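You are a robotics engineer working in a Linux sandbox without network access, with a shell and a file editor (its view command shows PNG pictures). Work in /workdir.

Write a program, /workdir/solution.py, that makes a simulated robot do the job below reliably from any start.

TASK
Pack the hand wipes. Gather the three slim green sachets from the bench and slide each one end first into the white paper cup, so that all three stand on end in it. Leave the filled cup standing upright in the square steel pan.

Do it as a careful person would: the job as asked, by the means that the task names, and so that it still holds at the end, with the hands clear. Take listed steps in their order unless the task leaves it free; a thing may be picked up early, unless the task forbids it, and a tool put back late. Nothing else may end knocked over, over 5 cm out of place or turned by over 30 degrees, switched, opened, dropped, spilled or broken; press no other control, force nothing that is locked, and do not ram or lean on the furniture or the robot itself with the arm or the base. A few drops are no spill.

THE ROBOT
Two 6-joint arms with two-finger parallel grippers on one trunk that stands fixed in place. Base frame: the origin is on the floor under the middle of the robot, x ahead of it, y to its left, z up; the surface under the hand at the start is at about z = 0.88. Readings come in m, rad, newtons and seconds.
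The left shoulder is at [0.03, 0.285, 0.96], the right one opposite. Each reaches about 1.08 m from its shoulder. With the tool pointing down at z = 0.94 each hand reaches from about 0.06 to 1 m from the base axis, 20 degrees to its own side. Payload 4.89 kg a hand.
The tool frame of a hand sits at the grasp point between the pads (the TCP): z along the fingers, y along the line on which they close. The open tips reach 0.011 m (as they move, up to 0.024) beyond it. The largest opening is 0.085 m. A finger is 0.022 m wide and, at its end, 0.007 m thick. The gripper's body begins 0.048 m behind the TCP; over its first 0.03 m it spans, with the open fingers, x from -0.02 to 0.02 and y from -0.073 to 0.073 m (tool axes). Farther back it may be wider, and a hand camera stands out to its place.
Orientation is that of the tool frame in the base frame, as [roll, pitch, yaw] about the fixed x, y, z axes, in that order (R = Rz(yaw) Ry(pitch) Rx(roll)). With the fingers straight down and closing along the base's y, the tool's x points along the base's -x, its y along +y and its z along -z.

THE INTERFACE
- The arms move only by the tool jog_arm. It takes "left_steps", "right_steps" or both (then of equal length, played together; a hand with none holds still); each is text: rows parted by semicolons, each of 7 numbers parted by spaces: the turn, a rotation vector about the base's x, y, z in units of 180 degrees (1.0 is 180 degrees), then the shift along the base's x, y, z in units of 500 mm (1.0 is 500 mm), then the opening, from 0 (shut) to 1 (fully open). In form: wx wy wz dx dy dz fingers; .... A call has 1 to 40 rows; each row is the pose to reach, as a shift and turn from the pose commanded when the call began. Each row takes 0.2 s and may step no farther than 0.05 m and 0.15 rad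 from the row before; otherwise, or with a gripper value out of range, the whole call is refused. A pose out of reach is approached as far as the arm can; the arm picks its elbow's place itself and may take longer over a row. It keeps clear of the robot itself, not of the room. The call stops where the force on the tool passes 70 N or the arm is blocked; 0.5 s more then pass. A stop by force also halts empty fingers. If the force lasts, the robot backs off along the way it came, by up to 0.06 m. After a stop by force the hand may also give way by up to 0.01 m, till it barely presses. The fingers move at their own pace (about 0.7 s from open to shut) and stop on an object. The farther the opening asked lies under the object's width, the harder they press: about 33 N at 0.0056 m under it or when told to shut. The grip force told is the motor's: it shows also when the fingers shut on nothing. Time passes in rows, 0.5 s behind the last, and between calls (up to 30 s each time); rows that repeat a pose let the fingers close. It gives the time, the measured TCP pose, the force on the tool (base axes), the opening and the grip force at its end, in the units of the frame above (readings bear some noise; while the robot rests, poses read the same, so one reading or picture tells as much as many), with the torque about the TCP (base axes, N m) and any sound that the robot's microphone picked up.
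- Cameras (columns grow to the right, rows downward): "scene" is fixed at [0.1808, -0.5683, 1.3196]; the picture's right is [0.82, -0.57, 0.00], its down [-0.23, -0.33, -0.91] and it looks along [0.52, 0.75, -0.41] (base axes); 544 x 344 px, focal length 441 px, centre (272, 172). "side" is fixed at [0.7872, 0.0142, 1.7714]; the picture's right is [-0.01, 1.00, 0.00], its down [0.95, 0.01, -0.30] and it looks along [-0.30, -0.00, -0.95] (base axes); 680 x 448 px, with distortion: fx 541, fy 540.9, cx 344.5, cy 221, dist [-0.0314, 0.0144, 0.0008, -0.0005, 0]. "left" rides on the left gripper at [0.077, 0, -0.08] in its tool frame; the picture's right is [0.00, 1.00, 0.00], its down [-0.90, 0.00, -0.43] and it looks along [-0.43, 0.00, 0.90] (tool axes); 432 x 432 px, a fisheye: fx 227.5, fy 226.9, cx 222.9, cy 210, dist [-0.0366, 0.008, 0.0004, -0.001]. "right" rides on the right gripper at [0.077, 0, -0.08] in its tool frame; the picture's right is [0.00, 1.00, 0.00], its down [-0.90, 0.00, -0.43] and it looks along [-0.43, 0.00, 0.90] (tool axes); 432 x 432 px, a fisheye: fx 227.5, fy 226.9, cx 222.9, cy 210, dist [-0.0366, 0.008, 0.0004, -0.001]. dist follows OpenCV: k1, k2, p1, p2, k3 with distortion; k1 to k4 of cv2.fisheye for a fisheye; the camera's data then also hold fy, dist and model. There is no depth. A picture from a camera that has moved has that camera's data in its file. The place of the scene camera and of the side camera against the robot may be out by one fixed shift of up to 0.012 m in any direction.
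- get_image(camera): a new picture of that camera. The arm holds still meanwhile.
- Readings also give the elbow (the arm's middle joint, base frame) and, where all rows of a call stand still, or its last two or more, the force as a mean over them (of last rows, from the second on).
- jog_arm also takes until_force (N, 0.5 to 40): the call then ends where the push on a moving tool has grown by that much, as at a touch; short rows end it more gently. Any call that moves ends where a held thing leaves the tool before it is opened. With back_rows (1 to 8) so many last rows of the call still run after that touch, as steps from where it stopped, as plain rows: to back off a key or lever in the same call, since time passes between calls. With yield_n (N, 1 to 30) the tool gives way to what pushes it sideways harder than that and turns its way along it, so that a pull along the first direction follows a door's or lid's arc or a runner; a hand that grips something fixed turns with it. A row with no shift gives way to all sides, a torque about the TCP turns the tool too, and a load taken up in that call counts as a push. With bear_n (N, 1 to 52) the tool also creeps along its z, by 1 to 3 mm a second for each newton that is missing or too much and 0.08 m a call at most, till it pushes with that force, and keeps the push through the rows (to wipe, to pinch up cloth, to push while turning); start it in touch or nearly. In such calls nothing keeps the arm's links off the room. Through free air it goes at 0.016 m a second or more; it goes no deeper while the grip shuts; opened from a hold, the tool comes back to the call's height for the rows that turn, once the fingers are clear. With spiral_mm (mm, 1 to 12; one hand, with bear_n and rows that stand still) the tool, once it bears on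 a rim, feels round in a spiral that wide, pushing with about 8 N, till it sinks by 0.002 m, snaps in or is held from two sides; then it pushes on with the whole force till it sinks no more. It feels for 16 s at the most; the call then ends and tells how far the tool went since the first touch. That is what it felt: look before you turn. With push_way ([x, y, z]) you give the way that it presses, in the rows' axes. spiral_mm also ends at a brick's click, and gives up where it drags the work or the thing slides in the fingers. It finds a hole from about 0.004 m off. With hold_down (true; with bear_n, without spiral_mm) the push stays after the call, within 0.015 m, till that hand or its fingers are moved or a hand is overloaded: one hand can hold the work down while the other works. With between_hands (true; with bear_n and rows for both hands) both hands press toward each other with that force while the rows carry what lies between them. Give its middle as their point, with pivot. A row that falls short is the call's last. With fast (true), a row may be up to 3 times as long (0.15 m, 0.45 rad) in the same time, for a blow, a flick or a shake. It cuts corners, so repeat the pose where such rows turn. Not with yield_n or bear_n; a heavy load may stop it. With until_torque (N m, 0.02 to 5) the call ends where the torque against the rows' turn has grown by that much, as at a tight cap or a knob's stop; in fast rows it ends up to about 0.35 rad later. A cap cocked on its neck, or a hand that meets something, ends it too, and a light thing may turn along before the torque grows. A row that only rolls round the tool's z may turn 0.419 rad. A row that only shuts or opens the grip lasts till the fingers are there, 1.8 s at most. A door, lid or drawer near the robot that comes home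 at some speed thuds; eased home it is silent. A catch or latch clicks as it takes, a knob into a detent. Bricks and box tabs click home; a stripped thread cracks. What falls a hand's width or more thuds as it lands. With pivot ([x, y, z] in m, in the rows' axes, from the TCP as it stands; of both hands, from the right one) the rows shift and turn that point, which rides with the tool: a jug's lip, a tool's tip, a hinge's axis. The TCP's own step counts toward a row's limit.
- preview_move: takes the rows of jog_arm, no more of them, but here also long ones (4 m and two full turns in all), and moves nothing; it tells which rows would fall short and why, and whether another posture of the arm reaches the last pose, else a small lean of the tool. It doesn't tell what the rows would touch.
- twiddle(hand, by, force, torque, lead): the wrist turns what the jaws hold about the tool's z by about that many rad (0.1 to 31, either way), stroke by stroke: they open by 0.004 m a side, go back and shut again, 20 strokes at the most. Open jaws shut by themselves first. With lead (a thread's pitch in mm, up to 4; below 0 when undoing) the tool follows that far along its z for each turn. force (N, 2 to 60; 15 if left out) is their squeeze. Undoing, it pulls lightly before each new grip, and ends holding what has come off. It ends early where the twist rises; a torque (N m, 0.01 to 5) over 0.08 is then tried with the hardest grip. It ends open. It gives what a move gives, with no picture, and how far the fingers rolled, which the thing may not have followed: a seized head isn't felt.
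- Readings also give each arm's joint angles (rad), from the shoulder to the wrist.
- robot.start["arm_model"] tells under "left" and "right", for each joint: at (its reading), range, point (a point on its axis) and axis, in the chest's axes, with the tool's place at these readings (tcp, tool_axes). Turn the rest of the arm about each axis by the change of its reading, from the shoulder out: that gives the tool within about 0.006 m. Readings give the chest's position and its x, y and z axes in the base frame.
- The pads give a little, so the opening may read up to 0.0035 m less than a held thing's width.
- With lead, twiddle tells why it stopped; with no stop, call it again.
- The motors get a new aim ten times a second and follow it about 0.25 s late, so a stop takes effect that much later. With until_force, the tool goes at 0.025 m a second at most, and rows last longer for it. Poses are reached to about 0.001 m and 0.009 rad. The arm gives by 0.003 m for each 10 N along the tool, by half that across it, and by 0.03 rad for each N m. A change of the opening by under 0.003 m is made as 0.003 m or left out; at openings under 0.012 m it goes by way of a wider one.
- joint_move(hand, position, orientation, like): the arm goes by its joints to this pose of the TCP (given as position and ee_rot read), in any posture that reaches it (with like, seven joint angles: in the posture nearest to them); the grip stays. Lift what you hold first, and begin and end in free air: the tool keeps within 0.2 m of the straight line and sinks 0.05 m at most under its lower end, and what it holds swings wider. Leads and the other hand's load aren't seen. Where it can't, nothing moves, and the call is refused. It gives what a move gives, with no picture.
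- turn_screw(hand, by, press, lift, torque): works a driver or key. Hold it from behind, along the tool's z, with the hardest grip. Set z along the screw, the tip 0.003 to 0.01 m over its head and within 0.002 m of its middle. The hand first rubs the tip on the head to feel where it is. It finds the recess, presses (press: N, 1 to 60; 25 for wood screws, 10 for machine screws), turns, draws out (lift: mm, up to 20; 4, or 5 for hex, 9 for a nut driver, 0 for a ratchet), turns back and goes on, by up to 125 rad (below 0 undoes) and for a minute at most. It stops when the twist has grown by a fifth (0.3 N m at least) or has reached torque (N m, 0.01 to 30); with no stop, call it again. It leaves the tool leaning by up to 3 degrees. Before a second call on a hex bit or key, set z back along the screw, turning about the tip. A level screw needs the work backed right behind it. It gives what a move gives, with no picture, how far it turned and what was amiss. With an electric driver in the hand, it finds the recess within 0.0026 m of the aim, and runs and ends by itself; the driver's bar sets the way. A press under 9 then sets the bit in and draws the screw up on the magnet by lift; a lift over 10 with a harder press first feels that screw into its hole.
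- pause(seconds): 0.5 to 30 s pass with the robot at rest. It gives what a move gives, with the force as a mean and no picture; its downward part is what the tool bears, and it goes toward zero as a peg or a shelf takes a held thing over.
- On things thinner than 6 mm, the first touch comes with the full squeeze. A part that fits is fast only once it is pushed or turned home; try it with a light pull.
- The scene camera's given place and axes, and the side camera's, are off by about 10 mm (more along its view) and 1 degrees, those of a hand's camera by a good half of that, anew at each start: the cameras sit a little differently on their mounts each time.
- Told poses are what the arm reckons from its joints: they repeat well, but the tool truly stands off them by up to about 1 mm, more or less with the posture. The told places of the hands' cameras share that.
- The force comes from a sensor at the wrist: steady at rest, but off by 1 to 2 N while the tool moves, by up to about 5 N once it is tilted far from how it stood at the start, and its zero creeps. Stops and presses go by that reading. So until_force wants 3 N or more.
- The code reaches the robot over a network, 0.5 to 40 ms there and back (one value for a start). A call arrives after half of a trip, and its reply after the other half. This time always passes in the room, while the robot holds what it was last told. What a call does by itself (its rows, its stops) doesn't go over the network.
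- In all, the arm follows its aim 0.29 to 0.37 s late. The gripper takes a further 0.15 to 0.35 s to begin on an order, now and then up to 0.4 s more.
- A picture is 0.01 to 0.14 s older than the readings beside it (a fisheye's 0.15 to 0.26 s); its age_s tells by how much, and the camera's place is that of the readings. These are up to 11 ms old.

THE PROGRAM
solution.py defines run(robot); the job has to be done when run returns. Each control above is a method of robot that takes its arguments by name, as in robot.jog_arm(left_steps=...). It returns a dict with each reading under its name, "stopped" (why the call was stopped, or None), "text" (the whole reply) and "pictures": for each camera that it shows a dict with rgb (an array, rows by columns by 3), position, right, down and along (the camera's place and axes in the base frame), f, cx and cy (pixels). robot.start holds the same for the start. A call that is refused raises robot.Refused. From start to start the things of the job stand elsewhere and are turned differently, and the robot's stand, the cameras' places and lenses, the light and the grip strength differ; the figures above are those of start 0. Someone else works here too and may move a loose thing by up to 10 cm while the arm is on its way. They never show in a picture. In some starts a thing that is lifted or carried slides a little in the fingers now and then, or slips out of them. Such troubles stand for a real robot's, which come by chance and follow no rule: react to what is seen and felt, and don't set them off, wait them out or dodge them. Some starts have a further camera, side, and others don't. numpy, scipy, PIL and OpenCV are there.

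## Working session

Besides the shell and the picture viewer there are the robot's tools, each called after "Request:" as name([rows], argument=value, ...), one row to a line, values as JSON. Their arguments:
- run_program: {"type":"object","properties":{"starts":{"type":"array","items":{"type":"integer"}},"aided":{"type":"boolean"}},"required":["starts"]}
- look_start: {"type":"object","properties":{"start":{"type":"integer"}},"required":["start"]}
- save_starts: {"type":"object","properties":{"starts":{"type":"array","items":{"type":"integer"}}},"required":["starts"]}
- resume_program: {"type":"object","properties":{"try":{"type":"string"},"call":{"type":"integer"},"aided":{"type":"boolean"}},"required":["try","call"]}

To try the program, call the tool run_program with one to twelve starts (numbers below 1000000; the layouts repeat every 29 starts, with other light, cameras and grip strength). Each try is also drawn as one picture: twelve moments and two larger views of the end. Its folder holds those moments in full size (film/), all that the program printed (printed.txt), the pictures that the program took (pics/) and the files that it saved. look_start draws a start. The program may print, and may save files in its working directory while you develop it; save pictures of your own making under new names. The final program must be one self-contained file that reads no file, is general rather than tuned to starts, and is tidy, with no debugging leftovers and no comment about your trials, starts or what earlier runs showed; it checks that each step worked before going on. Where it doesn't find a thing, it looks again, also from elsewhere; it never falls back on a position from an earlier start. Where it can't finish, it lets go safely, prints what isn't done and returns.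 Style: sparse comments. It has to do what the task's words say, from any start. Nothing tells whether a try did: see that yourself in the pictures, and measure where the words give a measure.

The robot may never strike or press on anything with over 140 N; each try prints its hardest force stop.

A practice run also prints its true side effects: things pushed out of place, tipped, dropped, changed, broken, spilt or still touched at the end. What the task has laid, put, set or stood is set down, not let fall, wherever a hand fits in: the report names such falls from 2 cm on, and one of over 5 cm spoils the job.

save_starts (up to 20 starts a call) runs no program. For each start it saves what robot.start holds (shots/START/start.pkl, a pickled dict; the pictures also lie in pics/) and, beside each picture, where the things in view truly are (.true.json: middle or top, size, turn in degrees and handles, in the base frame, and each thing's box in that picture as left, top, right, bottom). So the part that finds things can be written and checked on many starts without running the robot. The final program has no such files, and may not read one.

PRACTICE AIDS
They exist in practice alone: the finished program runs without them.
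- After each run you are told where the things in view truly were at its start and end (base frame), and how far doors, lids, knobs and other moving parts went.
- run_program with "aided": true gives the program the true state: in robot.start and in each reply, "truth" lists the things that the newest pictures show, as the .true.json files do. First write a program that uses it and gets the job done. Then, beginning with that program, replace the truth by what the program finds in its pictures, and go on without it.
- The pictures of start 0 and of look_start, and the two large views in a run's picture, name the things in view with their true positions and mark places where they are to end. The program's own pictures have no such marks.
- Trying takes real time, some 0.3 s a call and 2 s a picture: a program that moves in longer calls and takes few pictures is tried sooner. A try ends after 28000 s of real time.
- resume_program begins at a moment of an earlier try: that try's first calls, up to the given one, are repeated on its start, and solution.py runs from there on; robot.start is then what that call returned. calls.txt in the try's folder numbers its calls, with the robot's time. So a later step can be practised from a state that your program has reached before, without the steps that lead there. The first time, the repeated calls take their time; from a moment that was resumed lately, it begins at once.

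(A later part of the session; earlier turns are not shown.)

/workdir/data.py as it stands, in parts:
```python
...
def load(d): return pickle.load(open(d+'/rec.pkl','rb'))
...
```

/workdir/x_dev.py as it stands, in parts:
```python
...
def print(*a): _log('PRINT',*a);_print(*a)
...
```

View /workdir/runs/028_start212/film.png

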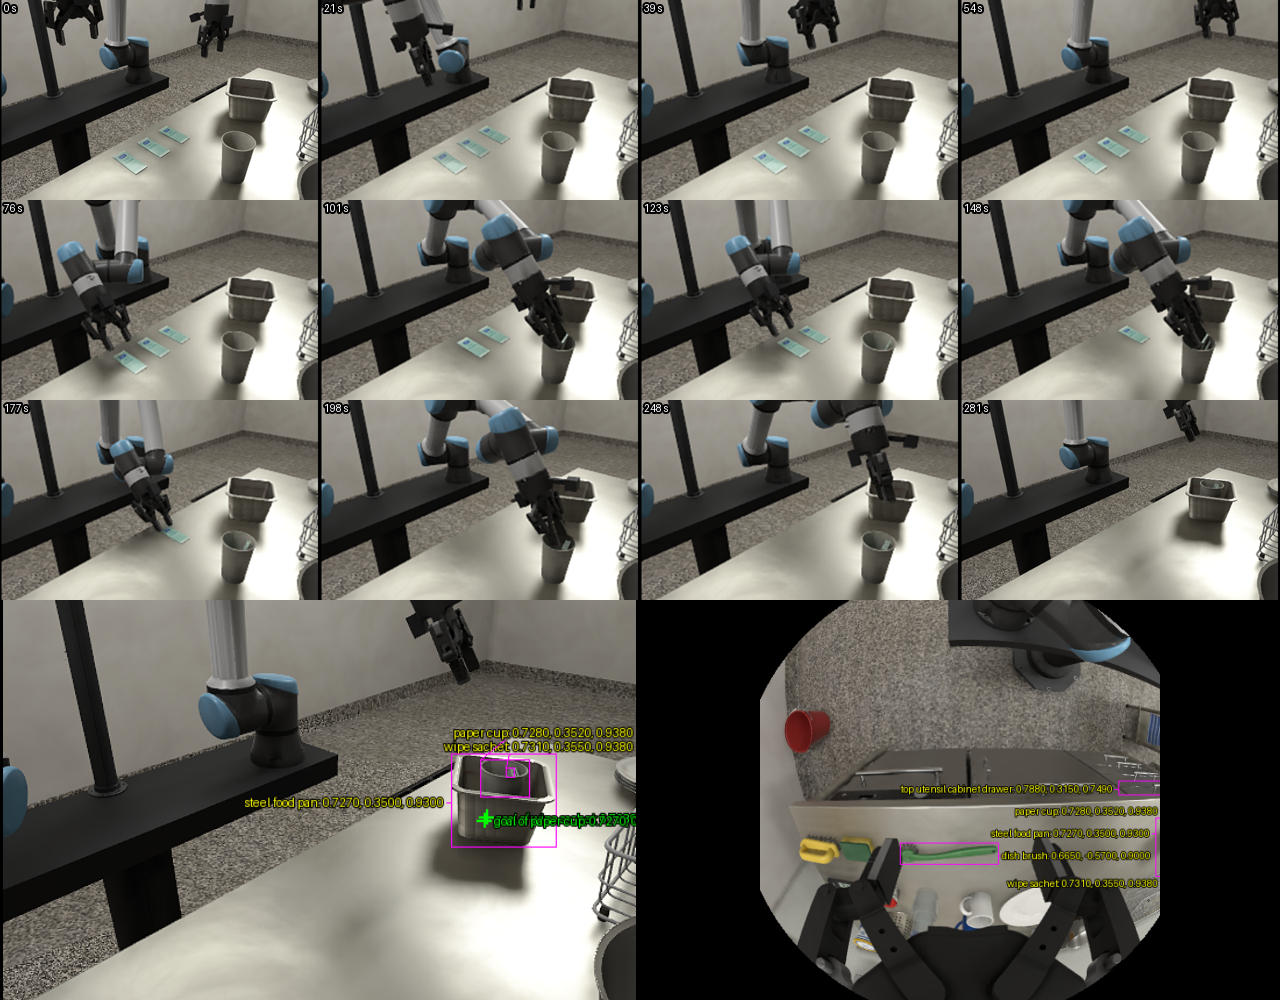

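Request:
run_program(starts=[227,228,229,230,231,31417,52961,77003,140522,365118,608734,912345], aided=false)

```text
start 227: the program ran to its end; ended at 278 s after 138 calls; force stops 0; side effects: none; picture: runs/029_start227/film.png
truly, at the start (base frame, m): wipe sachet middle [0.631, -0.22, 0.882], turned -90.0 degrees; wipes cup top [0.805, -0.123, 0.886], turned -143.0 degrees; wipe sachet middle [0.631, -0.04, 0.882], turned -90.0 degrees; wipe sachet middle [0.631, -0.13, 0.882], turned -90.0 degrees; paper cup middle [0.805, -0.123, 0.934], turned -143.0 degrees; steel pan top [0.767, 0.306, 0.884], turned -115.0 degrees; steel food pan middle [0.767, 0.306, 0.93], turned -115.0 degrees; dinner plate middle [0.945, -0.38, 0.892], turned -90.0 degrees; mug middle [0.87, -0.6, 0.927], turned -130.0 degrees; supplies cabinet drawer middle [0.787, -0.315, 0.744], slid to 0.0 (shut 0.0, open 0.475); dish brush middle [0.665, -0.67, 0.9], turned -90.0 degrees
truly, at the end (base frame, m): wipe sachet middle [0.776, 0.304, 0.938], turned 114.0 degrees; wipes cup top [0.768, 0.301, 0.89], turned -116.0 degrees; wipe sachet middle [0.773, 0.301, 0.938], turned 114.0 degrees; wipe sachet middle [0.78, 0.306, 0.938], turned 114.0 degrees; paper cup middle [0.768, 0.301, 0.938], turned -116.0 degrees; steel pan top [0.767, 0.306, 0.884], turned -115.0 degrees; steel food pan middle [0.767, 0.306, 0.93], turned -115.0 degrees; top utensil cabinet drawer middle [0.788, 0.215, 0.749], slid to 0.0 (shut 0.0, open 0.475); dish brush middle [0.665, -0.67, 0.9], turned -90.0 degrees
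truly, parts that move: supplies cabinet drawer slides from 0 (shut) to 475 (open) mm: 0 at the start, 0 to 0 on the way, 0 at the end; top utensil cabinet drawer slides from 0 (shut) to 475 (open) mm: 0 at the start, 0 to 0 on the way, 0 at the end; second utensil cabinet drawer slides from 0 (shut) to 475 (open) mm: 0 at the start, 0 to 0 on the way, 0 at the end

start 228: the program ran to its end; ended at 275 s after 138 calls; force stops 0; side effects: none; picture: runs/029_start228/film.png
truly, at the start (base frame, m): wipe sachet middle [0.631, -0.17, 0.882], turned -90.0 degrees; wipes cup top [0.844, 0.152, 0.886], turned -10.0 degrees; wipe sachet middle [0.631, 0.01, 0.882], turned -90.0 degrees; wipe sachet middle [0.631, -0.08, 0.882], turned -90.0 degrees; paper cup middle [0.844, 0.152, 0.934], turned -10.0 degrees; steel pan top [0.628, 0.146, 0.884], turned -57.0 degrees; steel food pan middle [0.628, 0.146, 0.93], turned -57.0 degrees
truly, at the end (base frame, m): wipe sachet middle [0.639, 0.149, 0.938], turned 91.0 degrees; wipes cup top [0.629, 0.148, 0.89], turned -19.0 degrees; wipe sachet middle [0.635, 0.15, 0.938], turned 91.0 degrees; wipe sachet middle [0.643, 0.149, 0.938], turned 91.0 degrees; paper cup middle [0.629, 0.148, 0.938], turned -19.0 degrees; steel pan top [0.628, 0.146, 0.884], turned -57.0 degrees; steel food pan middle [0.628, 0.146, 0.93], turned -57.0 degrees; dish brush middle [0.665, -0.62, 0.9], turned -90.0 degrees
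truly, parts that move: supplies cabinet drawer slides from 0 (shut) to 475 (open) mm: 0 at the start, 0 to 0 on the way, 0 at the end; top utensil cabinet drawer slides from 0 (shut) to 475 (open) mm: 0 at the start, 0 to 0 on the way, 0 at the end; second utensil cabinet drawer slides from 0 (shut) to 475 (open) mm: 0 at the start, 0 to 0 on the way, 0 at the end

start 229: the program ran to its end; ended at 264 s after 132 calls; force stops 0; side effects: none; picture: runs/029_start229/film.png
truly, at the start (base frame, m): wipe sachet middle [0.631, -0.22, 0.882], turned -90.0 degrees; wipes cup top [0.821, 0.149, 0.886], turned -143.0 degrees; wipe sachet middle [0.631, -0.04, 0.882], turned -90.0 degrees; wipe sachet middle [0.631, -0.13, 0.882], turned -90.0 degrees; paper cup middle [0.821, 0.149, 0.934], turned -143.0 degrees; steel pan top [0.733, 0.323, 0.884], turned 93.0 degrees; steel food pan middle [0.733, 0.323, 0.93], turned 93.0 degrees
truly, at the end (base frame, m): wipe sachet middle [0.737, 0.327, 0.939], turned 104.0 degrees; wipes cup top [0.733, 0.323, 0.89], turned -143.0 degrees; wipe sachet middle [0.742, 0.328, 0.939], turned 104.0 degrees; wipe sachet middle [0.746, 0.328, 0.939], turned 104.0 degrees; paper cup middle [0.733, 0.323, 0.938], turned -143.0 degrees; steel pan top [0.733, 0.323, 0.884], turned 93.0 degrees; steel food pan middle [0.733, 0.323, 0.93], turned 93.0 degrees; side plate middle [0.915, 0.619, 0.909], turned -39.0 degrees; dish brush middle [0.665, -0.67, 0.9], turned -90.0 degrees; side plate middle [0.915, 0.62, 0.902], turned -56.0 degrees; side plate middle [0.915, 0.619, 0.896], turned -73.0 degrees; side plate middle [0.915, 0.62, 0.89], turned -90.0 degrees; top utensil cabinet drawer middle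 [0.788, 0.215, 0.749], slid to 0.0 (shut 0.0, open 0.475)
truly, parts that move: supplies cabinet drawer slides from 0 (shut) to 475 (open) mm: 0 at the start, 0 to 0 on the way, 0 at the end; top utensil cabinet drawer slides from 0 (shut) to 475 (open) mm: 0 at the start, 0 to 0 on the way, 0 at the end; second utensil cabinet drawer slides from 0 (shut) to 475 (open) mm: 0 at the start, 0 to 0 on the way, 0 at the end

start 230: the program ran to its end; ended at 267 s after 138 calls; force stops 0; side effects: none; picture: runs/029_start230/film.png
truly, at the start (base frame, m): wipe sachet middle [0.631, -0.17, 0.882], turned -90.0 degrees; wipes cup top [0.839, 0.092, 0.886], turned 127.0 degrees; wipe sachet middle [0.631, 0.01, 0.882], turned -90.0 degrees; wipe sachet middle [0.631, -0.08, 0.882], turned -90.0 degrees; paper cup middle [0.839, 0.092, 0.934], turned 127.0 degrees; steel pan top [0.741, 0.299, 0.884], turned -15.0 degrees; steel food pan middle [0.741, 0.299, 0.93], turned -15.0 degrees; top utensil cabinet drawer middle [0.788, 0.265, 0.749], slid to 0.0 (shut 0.0, open 0.475)
truly, at the end (base frame, m): wipe sachet middle [0.753, 0.307, 0.939], turned 130.0 degrees; wipes cup top [0.741, 0.298, 0.89], turned 158.0 degrees; wipe sachet middle [0.751, 0.304, 0.939], turned 130.0 degrees; wipe sachet middle [0.746, 0.302, 0.939], turned 130.0 degrees; paper cup middle [0.741, 0.298, 0.938], turned 158.0 degrees; steel pan top [0.741, 0.299, 0.884], turned -15.0 degrees; steel food pan middle [0.741, 0.299, 0.93], turned -15.0 degrees; dish brush middle [0.665, -0.62, 0.9], turned -90.0 degrees; top utensil cabinet drawer middle [0.788, 0.265, 0.749], slid to 0.0 (shut 0.0, open 0.475)
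truly, parts that move: top utensil cabinet drawer slides from 0 (shut) to 475 (open) mm: 0 at the start, 0 to 0 on the way, 0 at the end; supplies cabinet drawer slides from 0 (shut) to 475 (open) mm: 0 at the start, 0 to 0 on the way, 0 at the end; second utensil cabinet drawer slides from 0 (shut) to 475 (open) mm: 0 at the start, 0 to 0 on the way, 0 at the end

start 231: the program ran to its end; ended at 272 s after 136 calls; force stops 0; side effects: none; picture: runs/029_start231/film.png
truly, at the start (base frame, m): wipe sachet middle [0.681, -0.17, 0.882], turned -90.0 degrees; wipes cup top [0.902, -0.059, 0.886], turned -100.0 degrees; wipe sachet middle [0.681, 0.01, 0.882], turned -90.0 degrees; wipe sachet middle [0.681, -0.08, 0.882], turned -90.0 degrees; paper cup middle [0.902, -0.059, 0.934], turned -100.0 degrees; steel pan top [0.7, 0.41, 0.884], turned 34.0 degrees; steel food pan middle [0.7, 0.41, 0.93], turned 34.0 degrees
truly, at the end (base frame, m): wipe sachet middle [0.712, 0.407, 0.939], turned 85.0 degrees; wipes cup top [0.698, 0.41, 0.89], turned -103.0 degrees; wipe sachet middle [0.704, 0.407, 0.938], turned 85.0 degrees; wipe sachet middle [0.708, 0.406, 0.938], turned 85.0 degrees; paper cup middle [0.698, 0.41, 0.938], turned -103.0 degrees; steel pan top [0.7, 0.41, 0.884], turned 34.0 degrees; steel food pan middle [0.7, 0.41, 0.93], turned 34.0 degrees
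truly, parts that move: supplies cabinet drawer slides from 0 (shut) to 475 (open) mm: 0 at the start, 0 to 0 on the way, 0 at the end; top utensil cabinet drawer slides from 0 (shut) to 475 (open) mm: 0 at the start, 0 to 0 on the way, 0 at the end; spray bottle trigger turns from 0 (shut) to 20 (open) degrees: -0 at the start, -0 to -0 on the way, -0 at the end; second utensil cabinet drawer slides from 0 (shut) to 475 (open) mm: 0 at the start, 0 to 0 on the way, 0 at the end

start 31417: the program ran to its end; ended at 272 s after 136 calls; force stops 0; side effects: none; picture: runs/029_start31417/film.png
truly, at the start (base frame, m): wipe sachet middle [0.581, -0.12, 0.882], turned -90.0 degrees; wipes cup top [0.782, -0.059, 0.886], turned -81.0 degrees; wipe sachet middle [0.581, 0.06, 0.882], turned -90.0 degrees; wipe sachet middle [0.581, -0.03, 0.882], turned -90.0 degrees; paper cup middle [0.782, -0.059, 0.934], turned -81.0 degrees; steel pan top [0.646, 0.468, 0.884], turned 179.0 degrees; steel food pan middle [0.646, 0.468, 0.93], turned 179.0 degrees
truly, at the end (base frame, m): wipe sachet middle [0.656, 0.483, 0.938], turned 142.0 degrees; wipes cup top [0.648, 0.471, 0.89], turned -30.0 degrees; wipe sachet middle [0.649, 0.476, 0.938], turned 142.0 degrees; wipe sachet middle [0.652, 0.478, 0.938], turned 142.0 degrees; paper cup middle [0.648, 0.471, 0.938], turned -30.0 degrees; steel pan top [0.646, 0.468, 0.884], turned 179.0 degrees; steel food pan middle [0.646, 0.468, 0.93], turned 179.0 degrees; dish brush middle [0.615, -0.57, 0.9], turned -90.0 degrees; top utensil cabinet drawer middle [0.738, 0.315, 0.749], slid to 0.0 (shut 0.0, open 0.475)
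truly, parts that move: supplies cabinet drawer slides from 0 (shut) to 475 (open) mm: 0 at the start, 0 to 0 on the way, 0 at the end; spray bottle trigger turns from 0 (shut) to 20 (open) degrees: -0 at the start, -0 to -0 on the way, -0 at the end; top utensil cabinet drawer slides from 0 (shut) to 475 (open) mm: 0 at the start, 0 to 0 on the way, 0 at the end; second utensil cabinet drawer slides from 0 (shut) to 475 (open) mm: 0 at the start, 0 to 0 on the way, 0 at the end

start 52961: the program ran to its end; ended at 264 s after 132 calls; force stops 0; side effects: none; picture: runs/029_start52961/film.png
truly, at the start (base frame, m): wipe sachet middle [0.631, -0.17, 0.882], turned -90.0 degrees; wipes cup top [0.798, -0.082, 0.886], turned 12.0 degrees; wipe sachet middle [0.631, 0.01, 0.882], turned -90.0 degrees; wipe sachet middle [0.631, -0.08, 0.882], turned -90.0 degrees; paper cup middle [0.798, -0.082, 0.934], turned 12.0 degrees; steel pan top [0.639, 0.271, 0.884], turned -8.0 degrees; steel food pan middle [0.639, 0.271, 0.93], turned -8.0 degrees
truly, at the end (base frame, m): wipe sachet middle [0.648, 0.278, 0.938], turned 120.0 degrees; wipes cup top [0.64, 0.272, 0.89], turned 42.0 degrees; wipe sachet middle [0.644, 0.275, 0.938], turned 120.0 degrees; wipe sachet middle [0.651, 0.28, 0.938], turned 120.0 degrees; paper cup middle [0.64, 0.272, 0.938], turned 42.0 degrees; steel pan top [0.639, 0.271, 0.884], turned -8.0 degrees; steel food pan middle [0.639, 0.271, 0.93], turned -8.0 degrees; dish brush middle [0.665, -0.62, 0.9], turned -90.0 degrees
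truly, parts that move: supplies cabinet drawer slides from 0 (shut) to 475 (open) mm: 0 at the start, 0 to 0 on the way, 0 at the end; top utensil cabinet drawer slides from 0 (shut) to 475 (open) mm: 0 at the start, 0 to 0 on the way, 0 at the end; second utensil cabinet drawer slides from 0 (shut) to 475 (open) mm: 0 at the start, 0 to 0 on the way, 0 at the end

start 77003: the program ran to its end; ended at 270 s after 141 calls; force stops 0; side effects: none; picture: runs/029_start77003/film.png
truly, at the start (base frame, m): wipe sachet middle [0.631, -0.22, 0.882], turned -90.0 degrees; wipes cup top [0.923, -0.019, 0.886], turned -99.0 degrees; wipe sachet middle [0.631, -0.04, 0.882], turned -90.0 degrees; wipe sachet middle [0.631, -0.13, 0.882], turned -90.0 degrees; paper cup middle [0.923, -0.019, 0.934], turned -99.0 degrees; steel pan top [0.634, 0.293, 0.884], turned -105.0 degrees; steel food pan middle [0.634, 0.293, 0.93], turned -105.0 degrees; top utensil cabinet drawer middle [0.788, 0.215, 0.749], slid to 0.0 (shut 0.0, open 0.475)
truly, at the end (base frame, m): wipe sachet middle [0.642, 0.297, 0.938], turned 93.0 degrees; wipes cup top [0.632, 0.295, 0.89], turned -99.0 degrees; wipe sachet middle [0.637, 0.298, 0.938], turned 93.0 degrees; wipe sachet middle [0.647, 0.295, 0.938], turned 93.0 degrees; paper cup middle [0.632, 0.295, 0.938], turned -99.0 degrees; steel pan top [0.634, 0.293, 0.884], turned -105.0 degrees; steel food pan middle [0.634, 0.293, 0.93], turned -105.0 degrees; dish brush middle [0.665, -0.67, 0.9], turned -90.0 degrees
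truly, parts that move: top utensil cabinet drawer slides from 0 (shut) to 475 (open) mm: 0 at the start, 0 to 0 on the way, 0 at the end; supplies cabinet drawer slides from 0 (shut) to 475 (open) mm: 0 at the start, 0 to 0 on the way, 0 at the end; spray bottle trigger turns from 0 (shut) to 20 (open) degrees: -0 at the start, -0 to -0 on the way, -0 at the end; second utensil cabinet drawer slides from 0 (shut) to 475 (open) mm: 0 at the start, 0 to 0 on the way, 0 at the end

start 140522: the program ran to its end; ended at 269 s after 132 calls; force stops 0; side effects: none; picture: runs/029_start140522/film.png
truly, at the start (base frame, m): wipe sachet middle [0.581, -0.17, 0.882], turned -90.0 degrees; wipes cup top [0.744, -0.088, 0.886], turned 89.0 degrees; wipe sachet middle [0.581, 0.01, 0.882], turned -90.0 degrees; wipe sachet middle [0.581, -0.08, 0.882], turned -90.0 degrees; paper cup middle [0.744, -0.088, 0.934], turned 89.0 degrees; steel pan top [0.707, 0.175, 0.884], turned 112.0 degrees; steel food pan middle [0.707, 0.175, 0.93], turned 112.0 degrees
truly, at the end (base frame, m): wipe sachet middle [0.721, 0.178, 0.938], turned 100.0 degrees; wipes cup top [0.706, 0.175, 0.89], turned 98.0 degrees; wipe sachet middle [0.713, 0.176, 0.938], turned 100.0 degrees; wipe sachet middle [0.717, 0.177, 0.938], turned 100.0 degrees; paper cup middle [0.706, 0.175, 0.938], turned 98.0 degrees; steel pan top [0.707, 0.175, 0.884], turned 112.0 degrees; steel food pan middle [0.707, 0.175, 0.93], turned 112.0 degrees; dish brush middle [0.615, -0.62, 0.9], turned -90.0 degrees; top utensil cabinet drawer middle [0.738, 0.265, 0.749], slid to 0.0 (shut 0.0, open 0.475)
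truly, parts that move: supplies cabinet drawer slides from 0 (shut) to 475 (open) mm: 0 at the start, 0 to 0 on the way, 0 at the end; top utensil cabinet drawer slides from 0 (shut) to 475 (open) mm: 0 at the start, 0 to 0 on the way, 0 at the end; second utensil cabinet drawer slides from 0 (shut) to 475 (open) mm: 0 at the start, 0 to 0 on the way, 0 at the end

start 365118: the program ran to its end; ended at 356 s after 178 calls; force stops 0; side effects: none; picture: runs/029_start365118/film.png
truly, at the start (base frame, m): wipe sachet middle [0.631, -0.22, 0.882], turned -90.0 degrees; wipes cup top [0.923, -0.019, 0.886], turned -99.0 degrees; wipe sachet middle [0.631, -0.04, 0.882], turned -90.0 degrees; wipe sachet middle [0.631, -0.13, 0.882], turned -90.0 degrees; paper cup middle [0.923, -0.019, 0.934], turned -99.0 degrees; steel pan top [0.634, 0.293, 0.884], turned -105.0 degrees; steel food pan middle [0.634, 0.293, 0.93], turned -105.0 degrees
truly, at the end (base frame, m): wipe sachet middle [0.638, 0.299, 0.939], turned 106.0 degrees; wipes cup top [0.633, 0.294, 0.89], turned -83.0 degrees; wipe sachet middle [0.643, 0.299, 0.939], turned 106.0 degrees; wipe sachet middle [0.647, 0.3, 0.939], turned 106.0 degrees; paper cup middle [0.633, 0.294, 0.938], turned -83.0 degrees; steel pan top [0.634, 0.293, 0.884], turned -105.0 degrees; steel food pan middle [0.634, 0.293, 0.93], turned -105.0 degrees; dish brush middle [0.665, -0.67, 0.9], turned -90.0 degrees
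truly, parts that move: supplies cabinet drawer slides from 0 (shut) to 475 (open) mm: 0 at the start, 0 to 0 on the way, 0 at the end; top utensil cabinet drawer slides from 0 (shut) to 475 (open) mm: 0 at the start, 0 to 0 on the way, 0 at the end; spray bottle trigger turns from 0 (shut) to 20 (open) degrees: -0 at the start, -0 to -0 on the way, -0 at the end; second utensil cabinet drawer slides from 0 (shut) to 475 (open) mm: 0 at the start, 0 to 0 on the way, 0 at the end
Looking again: this hand can't reach into the cup.

start 608734: the program ran to its end; ended at 270 s after 133 calls; force stops 0; side effects: none; picture: runs/029_start608734/film.png
truly, at the start (base frame, m): wipe sachet middle [0.631, -0.22, 0.882], turned -90.0 degrees; wipes cup top [0.805, -0.123, 0.886], turned -143.0 degrees; wipe sachet middle [0.631, -0.04, 0.882], turned -90.0 degrees; wipe sachet middle [0.631, -0.13, 0.882], turned -90.0 degrees; paper cup middle [0.805, -0.123, 0.934], turned -143.0 degrees; steel pan top [0.767, 0.306, 0.884], turned -115.0 degrees
truly, at the end (base frame, m): wipe sachet middle [0.779, 0.303, 0.939], turned 115.0 degrees; wipes cup top [0.769, 0.303, 0.89], turned -116.0 degrees; wipe sachet middle [0.776, 0.301, 0.939], turned 115.0 degrees; wipe sachet middle [0.783, 0.306, 0.939], turned 115.0 degrees; paper cup middle [0.769, 0.303, 0.938], turned -116.0 degrees; steel pan top [0.767, 0.306, 0.884], turned -115.0 degrees; steel food pan middle [0.767, 0.306, 0.93], turned -115.0 degrees; top utensil cabinet drawer middle [0.788, 0.215, 0.749], slid to 0.0 (shut 0.0, open 0.475); dish brush middle [0.665, -0.67, 0.9], turned -90.0 degrees
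truly, parts that move: supplies cabinet drawer slides from 0 (shut) to 475 (open) mm: 0 at the start, 0 to 0 on the way, 0 at the end; top utensil cabinet drawer slides from 0 (shut) to 475 (open) mm: 0 at the start, 0 to 0 on the way, 0 at the end; second utensil cabinet drawer slides from 0 (shut) to 475 (open) mm: 0 at the start, 0 to 0 on the way, 0 at the end

start 912345: the program ran to its end; ended at 267 s after 137 calls; force stops 0; side effects: none; picture: runs/029_start912345/film.png
truly, at the start (base frame, m): wipe sachet middle [0.581, -0.22, 0.882], turned -90.0 degrees; wipes cup top [0.779, 0.022, 0.886], turned -46.0 degrees; wipe sachet middle [0.581, -0.04, 0.882], turned -90.0 degrees; wipe sachet middle [0.581, -0.13, 0.882], turned -90.0 degrees; paper cup middle [0.779, 0.022, 0.934], turned -46.0 degrees; steel pan top [0.632, 0.296, 0.884], turned 174.0 degrees; steel food pan middle [0.632, 0.296, 0.93], turned 174.0 degrees
truly, at the end (base frame, m): wipe sachet middle [0.641, 0.303, 0.938], turned 119.0 degrees; wipes cup top [0.633, 0.296, 0.89], turned -16.0 degrees; wipe sachet middle [0.637, 0.301, 0.938], turned 119.0 degrees; wipe sachet middle [0.645, 0.304, 0.938], turned 119.0 degrees; paper cup middle [0.633, 0.296, 0.938], turned -16.0 degrees; steel pan top [0.632, 0.296, 0.884], turned 174.0 degrees; steel food pan middle [0.632, 0.296, 0.93], turned 174.0 degrees; dish brush middle [0.615, -0.67, 0.9], turned -90.0 degrees; top utensil cabinet drawer middle [0.738, 0.215, 0.749], slid to 0.0 (shut 0.0, open 0.475)
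truly, parts that move: supplies cabinet drawer slides from 0 (shut) to 475 (open) mm: 0 at the start, 0 to 0 on the way, 0 at the end; top utensil cabinet drawer slides from 0 (shut) to 475 (open) mm: 0 at the start, 0 to 0 on the way, 0 at the end; second utensil cabinet drawer slides from 0 (shut) to 475 (open) mm: 0 at the start, 0 to 0 on the way, 0 at the end
```

View /workdir/runs/029_start365118/film.png

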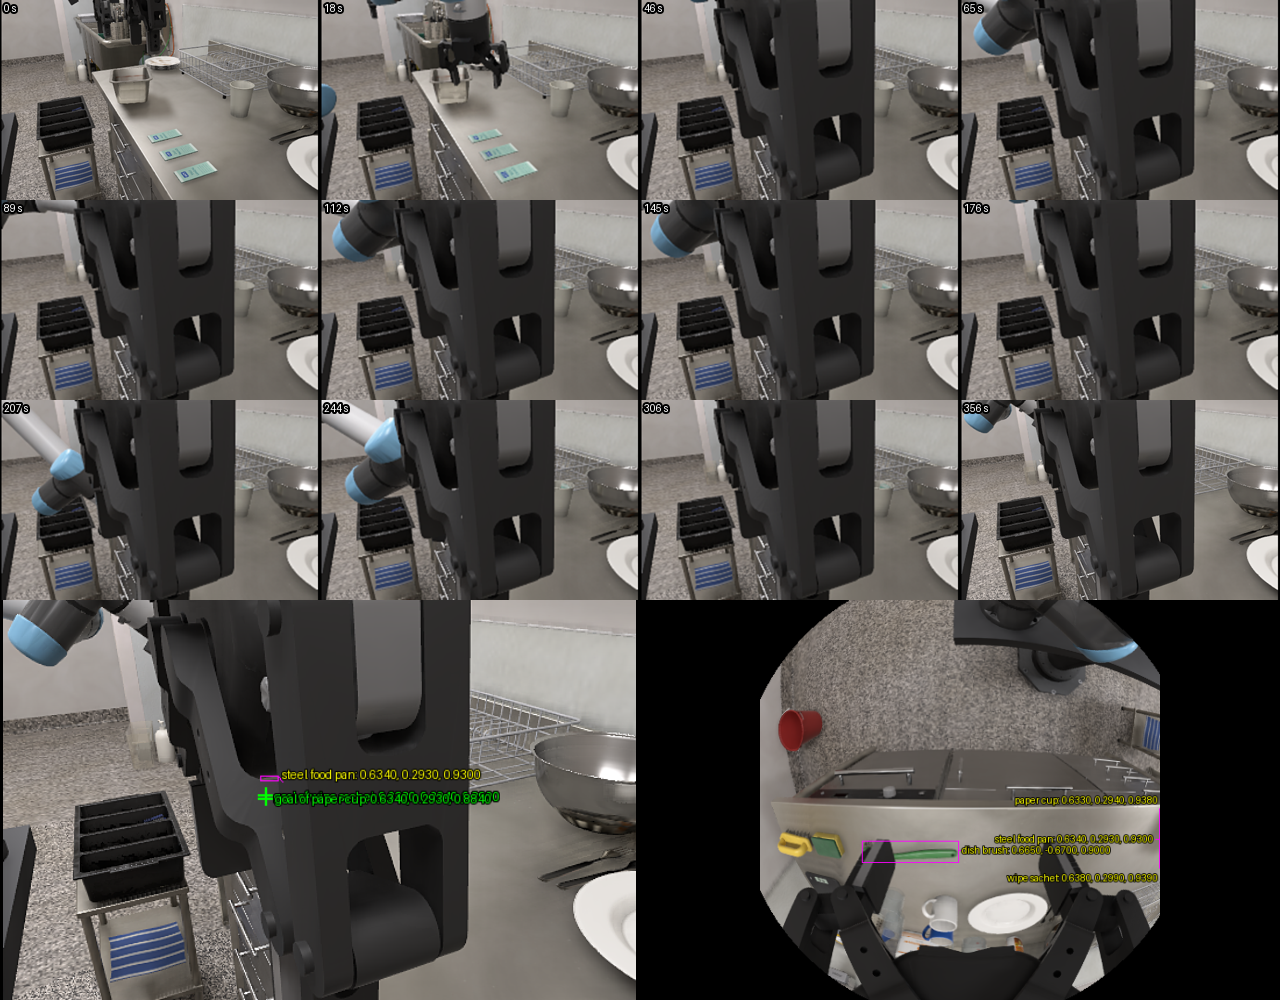

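```bash
cd /workdir && cut -c1-170 runs/029_start365118/calls.txt | sed -n 25,110p; ls runs/029_start365118/pics | head -80
```

```text
25 51.2 s jog_arm
26 51.2 s get_image
27 54.7 s jog_arm
28 54.7 s get_image
29 57.0 s jog_arm
30 57.0 s get_image
31 65.0 s jog_arm
32 67.0 s jog_arm
33 67.0 s get_image
34 67.9 s jog_arm
35 71.9 s jog_arm
36 71.9 s get_image
37 73.6 s jog_arm
38 75.4 s jog_arm
39 77.8 s jog_arm
40 79.2 s jog_arm
41 80.8 s jog_arm
42 82.2 s jog_arm
43 88.8 s jog_arm
44 88.8 s get_image
45 91.1 s jog_arm
46 91.1 s get_image
47 92.0 s jog_arm
48 96.8 s jog_arm
49 98.5 s jog_arm
50 99.2 s jog_arm
51 101.0 s jog_arm
52 102.9 s jog_arm
53 104.5 s jog_arm
54 104.5 s get_image
55 106.2 s jog_arm
56 112.4 s jog_arm
57 114.4 s jog_arm
58 114.4 s get_image
59 115.3 s jog_arm
60 119.3 s jog_arm
61 119.3 s get_image
62 121.0 s jog_arm
63 122.8 s jog_arm
64 124.6 s jog_arm
65 126.0 s jog_arm
66 127.6 s jog_arm
67 129.0 s jog_arm
68 135.6 s jog_arm
69 135.6 s get_image
70 137.3 s jog_arm
71 144.7 s jog_arm
72 146.7 s jog_arm
73 152.2 s jog_arm
74 154.2 s jog_arm
75 156.4 s jog_arm
76 158.2 s jog_arm
77 160.1 s jog_arm
78 164.1 s jog_arm
79 164.1 s get_image
80 167.1 s jog_arm
81 167.1 s get_image
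82 169.8 s jog_arm
83 169.8 s get_image
84 175.9 s jog_arm
85 175.9 s get_image
86 178.8 s jog_arm
87 178.8 s get_image
88 181.2 s jog_arm
89 181.2 s get_image
90 184.0 s jog_arm
91 184.0 s get_image
92 186.3 s jog_arm
93 186.3 s get_image
94 193.6 s jog_arm
95 195.6 s jog_arm
96 195.6 s get_image
97 196.5 s jog_arm
98 200.5 s jog_arm
99 200.5 s get_image
100 202.2 s jog_arm
101 204.1 s jog_arm
102 206.1 s jog_arm
103 207.5 s jog_arm
104 209.1 s jog_arm
105 210.5 s jog_arm
106 217.1 s jog_arm
107 217.1 s get_image
108 219.4 s jog_arm
109 219.4 s get_image
110 220.4 s jog_arm
000_left.json
000_left.png
000_right.json
000_right.png
000_scene.json
000_scene.png
000_side.json
000_side.png
004_right.json
004_right.png
006_right.json
006_right.png
009_right.json
009_right.png
012_right.json
012_right.png
014_right.json
014_right.png
017_right.json
017_right.png
021_left.json
021_left.png
024_left.json
024_left.png
026_left.json
026_left.png
029_left.json
029_left.png
031_left.json
031_left.png
034_left.json
034_left.png
036_left.json
036_left.png
039_left.json
039_left.png
043_left.json
043_left.png
047_left.json
047_left.png
057_left.json
057_left.png
059_left.json
059_left.png
069_left.json
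069_left.png
074_left.json
074_left.png
078_left.json
078_left.png
088_left.json
088_left.png
101_left.json
101_left.png
103_left.json
103_left.png
105_left.json
105_left.png
108_left.json
108_left.png
110_left.json
110_left.png
112_left.json
112_left.png
114_left.json
114_left.png
117_left.json
117_left.png
120_left.json
120_left.png
124_left.json
124_left.png
133_left.json
133_left.png
136_left.json
136_left.png
145_left.json
145_left.png
149_left.json
149_left.png
```

```bash
cd /workdir && python3 - <<'E'
from PIL import Image
import json,glob,numpy as np
d='runs/029_start365118/pics/'
names=sorted(glob.glob(d+'*_left.png'))
print([n[-12:-9] for n in names])
sel=['057','059','069','074','078','088','133','136']
im=Image.new('RGB',(432*4,432*2))
for i,s in enumerate(sel): im.paste(Image.open(d+s+'_left.png'),(432*(i%4),432*(i//4)))
im.save('tmp_365118.png')
rows=[]
for f in sorted(glob.glob('runs/*/pics/000_scene.json'))+sorted(glob.glob('shots/*/pics/*scene.json')):
    j=json.load(open(f))
    p=np.array(j['position'])
    rows.append((tuple(np.round(p,2)),f))
u={}
for p,f in rows: u.setdefault(p,f)
def dist(p):
    p=np.array(p); best=9
    for s in (1,-1):
        z=np.clip(p[2],1.18,1.5)
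        best=min(best,np.linalg.norm(p-np.array([0.40,0.52*s,z])))
    return best
print(len(u))
for p in sorted(u,key=dist)[:15]: print(p,round(dist(p),3),u[p])
P=np.array(list(u)); print(P.min(0),P.max(0))
E
```

```text
['000', '021', '024', '026', '029', '031', '034', '036', '039', '043', '047', '057', '059', '069', '074', '078', '088', '101', '103', '105', '108', '110', '112', '114', '117', '120', '124', '133', '136', '145', '149', '153', '162', '164', '173', '177', '179', '181', '183', '185', '188', '190', '192', '196', '198', '204', '209', '212']
124
(np.float64(0.42), np.float64(-0.59), np.float64(1.32)) 0.073 runs/007_start100/pics/000_scene.json
(np.float64(0.33), np.float64(-0.58), np.float64(1.37)) 0.092 runs/021_start157/pics/000_scene.json
(np.float64(0.42), np.float64(-0.64), np.float64(1.29)) 0.122 runs/029_start52961/pics/000_scene.json
(np.float64(0.28), np.float64(-0.54), np.float64(1.35)) 0.122 runs/009_start126/pics/000_scene.json
(np.float64(0.27), np.float64(-0.54), np.float64(1.34)) 0.132 runs/024_start6/pics/000_scene.json
(np.float64(0.35), np.float64(-0.65), np.float64(1.32)) 0.139 runs/029_start365118/pics/000_scene.json
(np.float64(0.45), np.float64(-0.65), np.float64(1.19)) 0.139 shots/32/pics/000_scene.json
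(np.float64(0.39), np.float64(-0.66), np.float64(1.36)) 0.14 runs/016_start8/pics/000_scene.json
(np.float64(0.28), np.float64(-0.62), np.float64(1.34)) 0.156 runs/014_start135/pics/000_scene.json
(np.float64(0.29), np.float64(0.64), np.float64(1.35)) 0.163 runs/028_start203/pics/000_scene.json
(np.float64(0.23), np.float64(-0.54), np.float64(1.35)) 0.171 runs/014_start141/pics/000_scene.json
(np.float64(0.54), np.float64(-0.62), np.float64(1.29)) 0.172 runs/027_start4093/pics/000_scene.json
(np.float64(0.56), np.float64(-0.6), np.float64(1.36)) 0.179 runs/029_start31417/pics/000_scene.json
(np.float64(0.51), np.float64(-0.67), np.float64(1.31)) 0.186 runs/028_start219/pics/000_scene.json
(np.float64(0.39), np.float64(0.72), np.float64(1.35)) 0.2 shots/31/pics/000_scene.json
[ 0.04 -1.04  1.18] [1.19 1.19 1.49]
```

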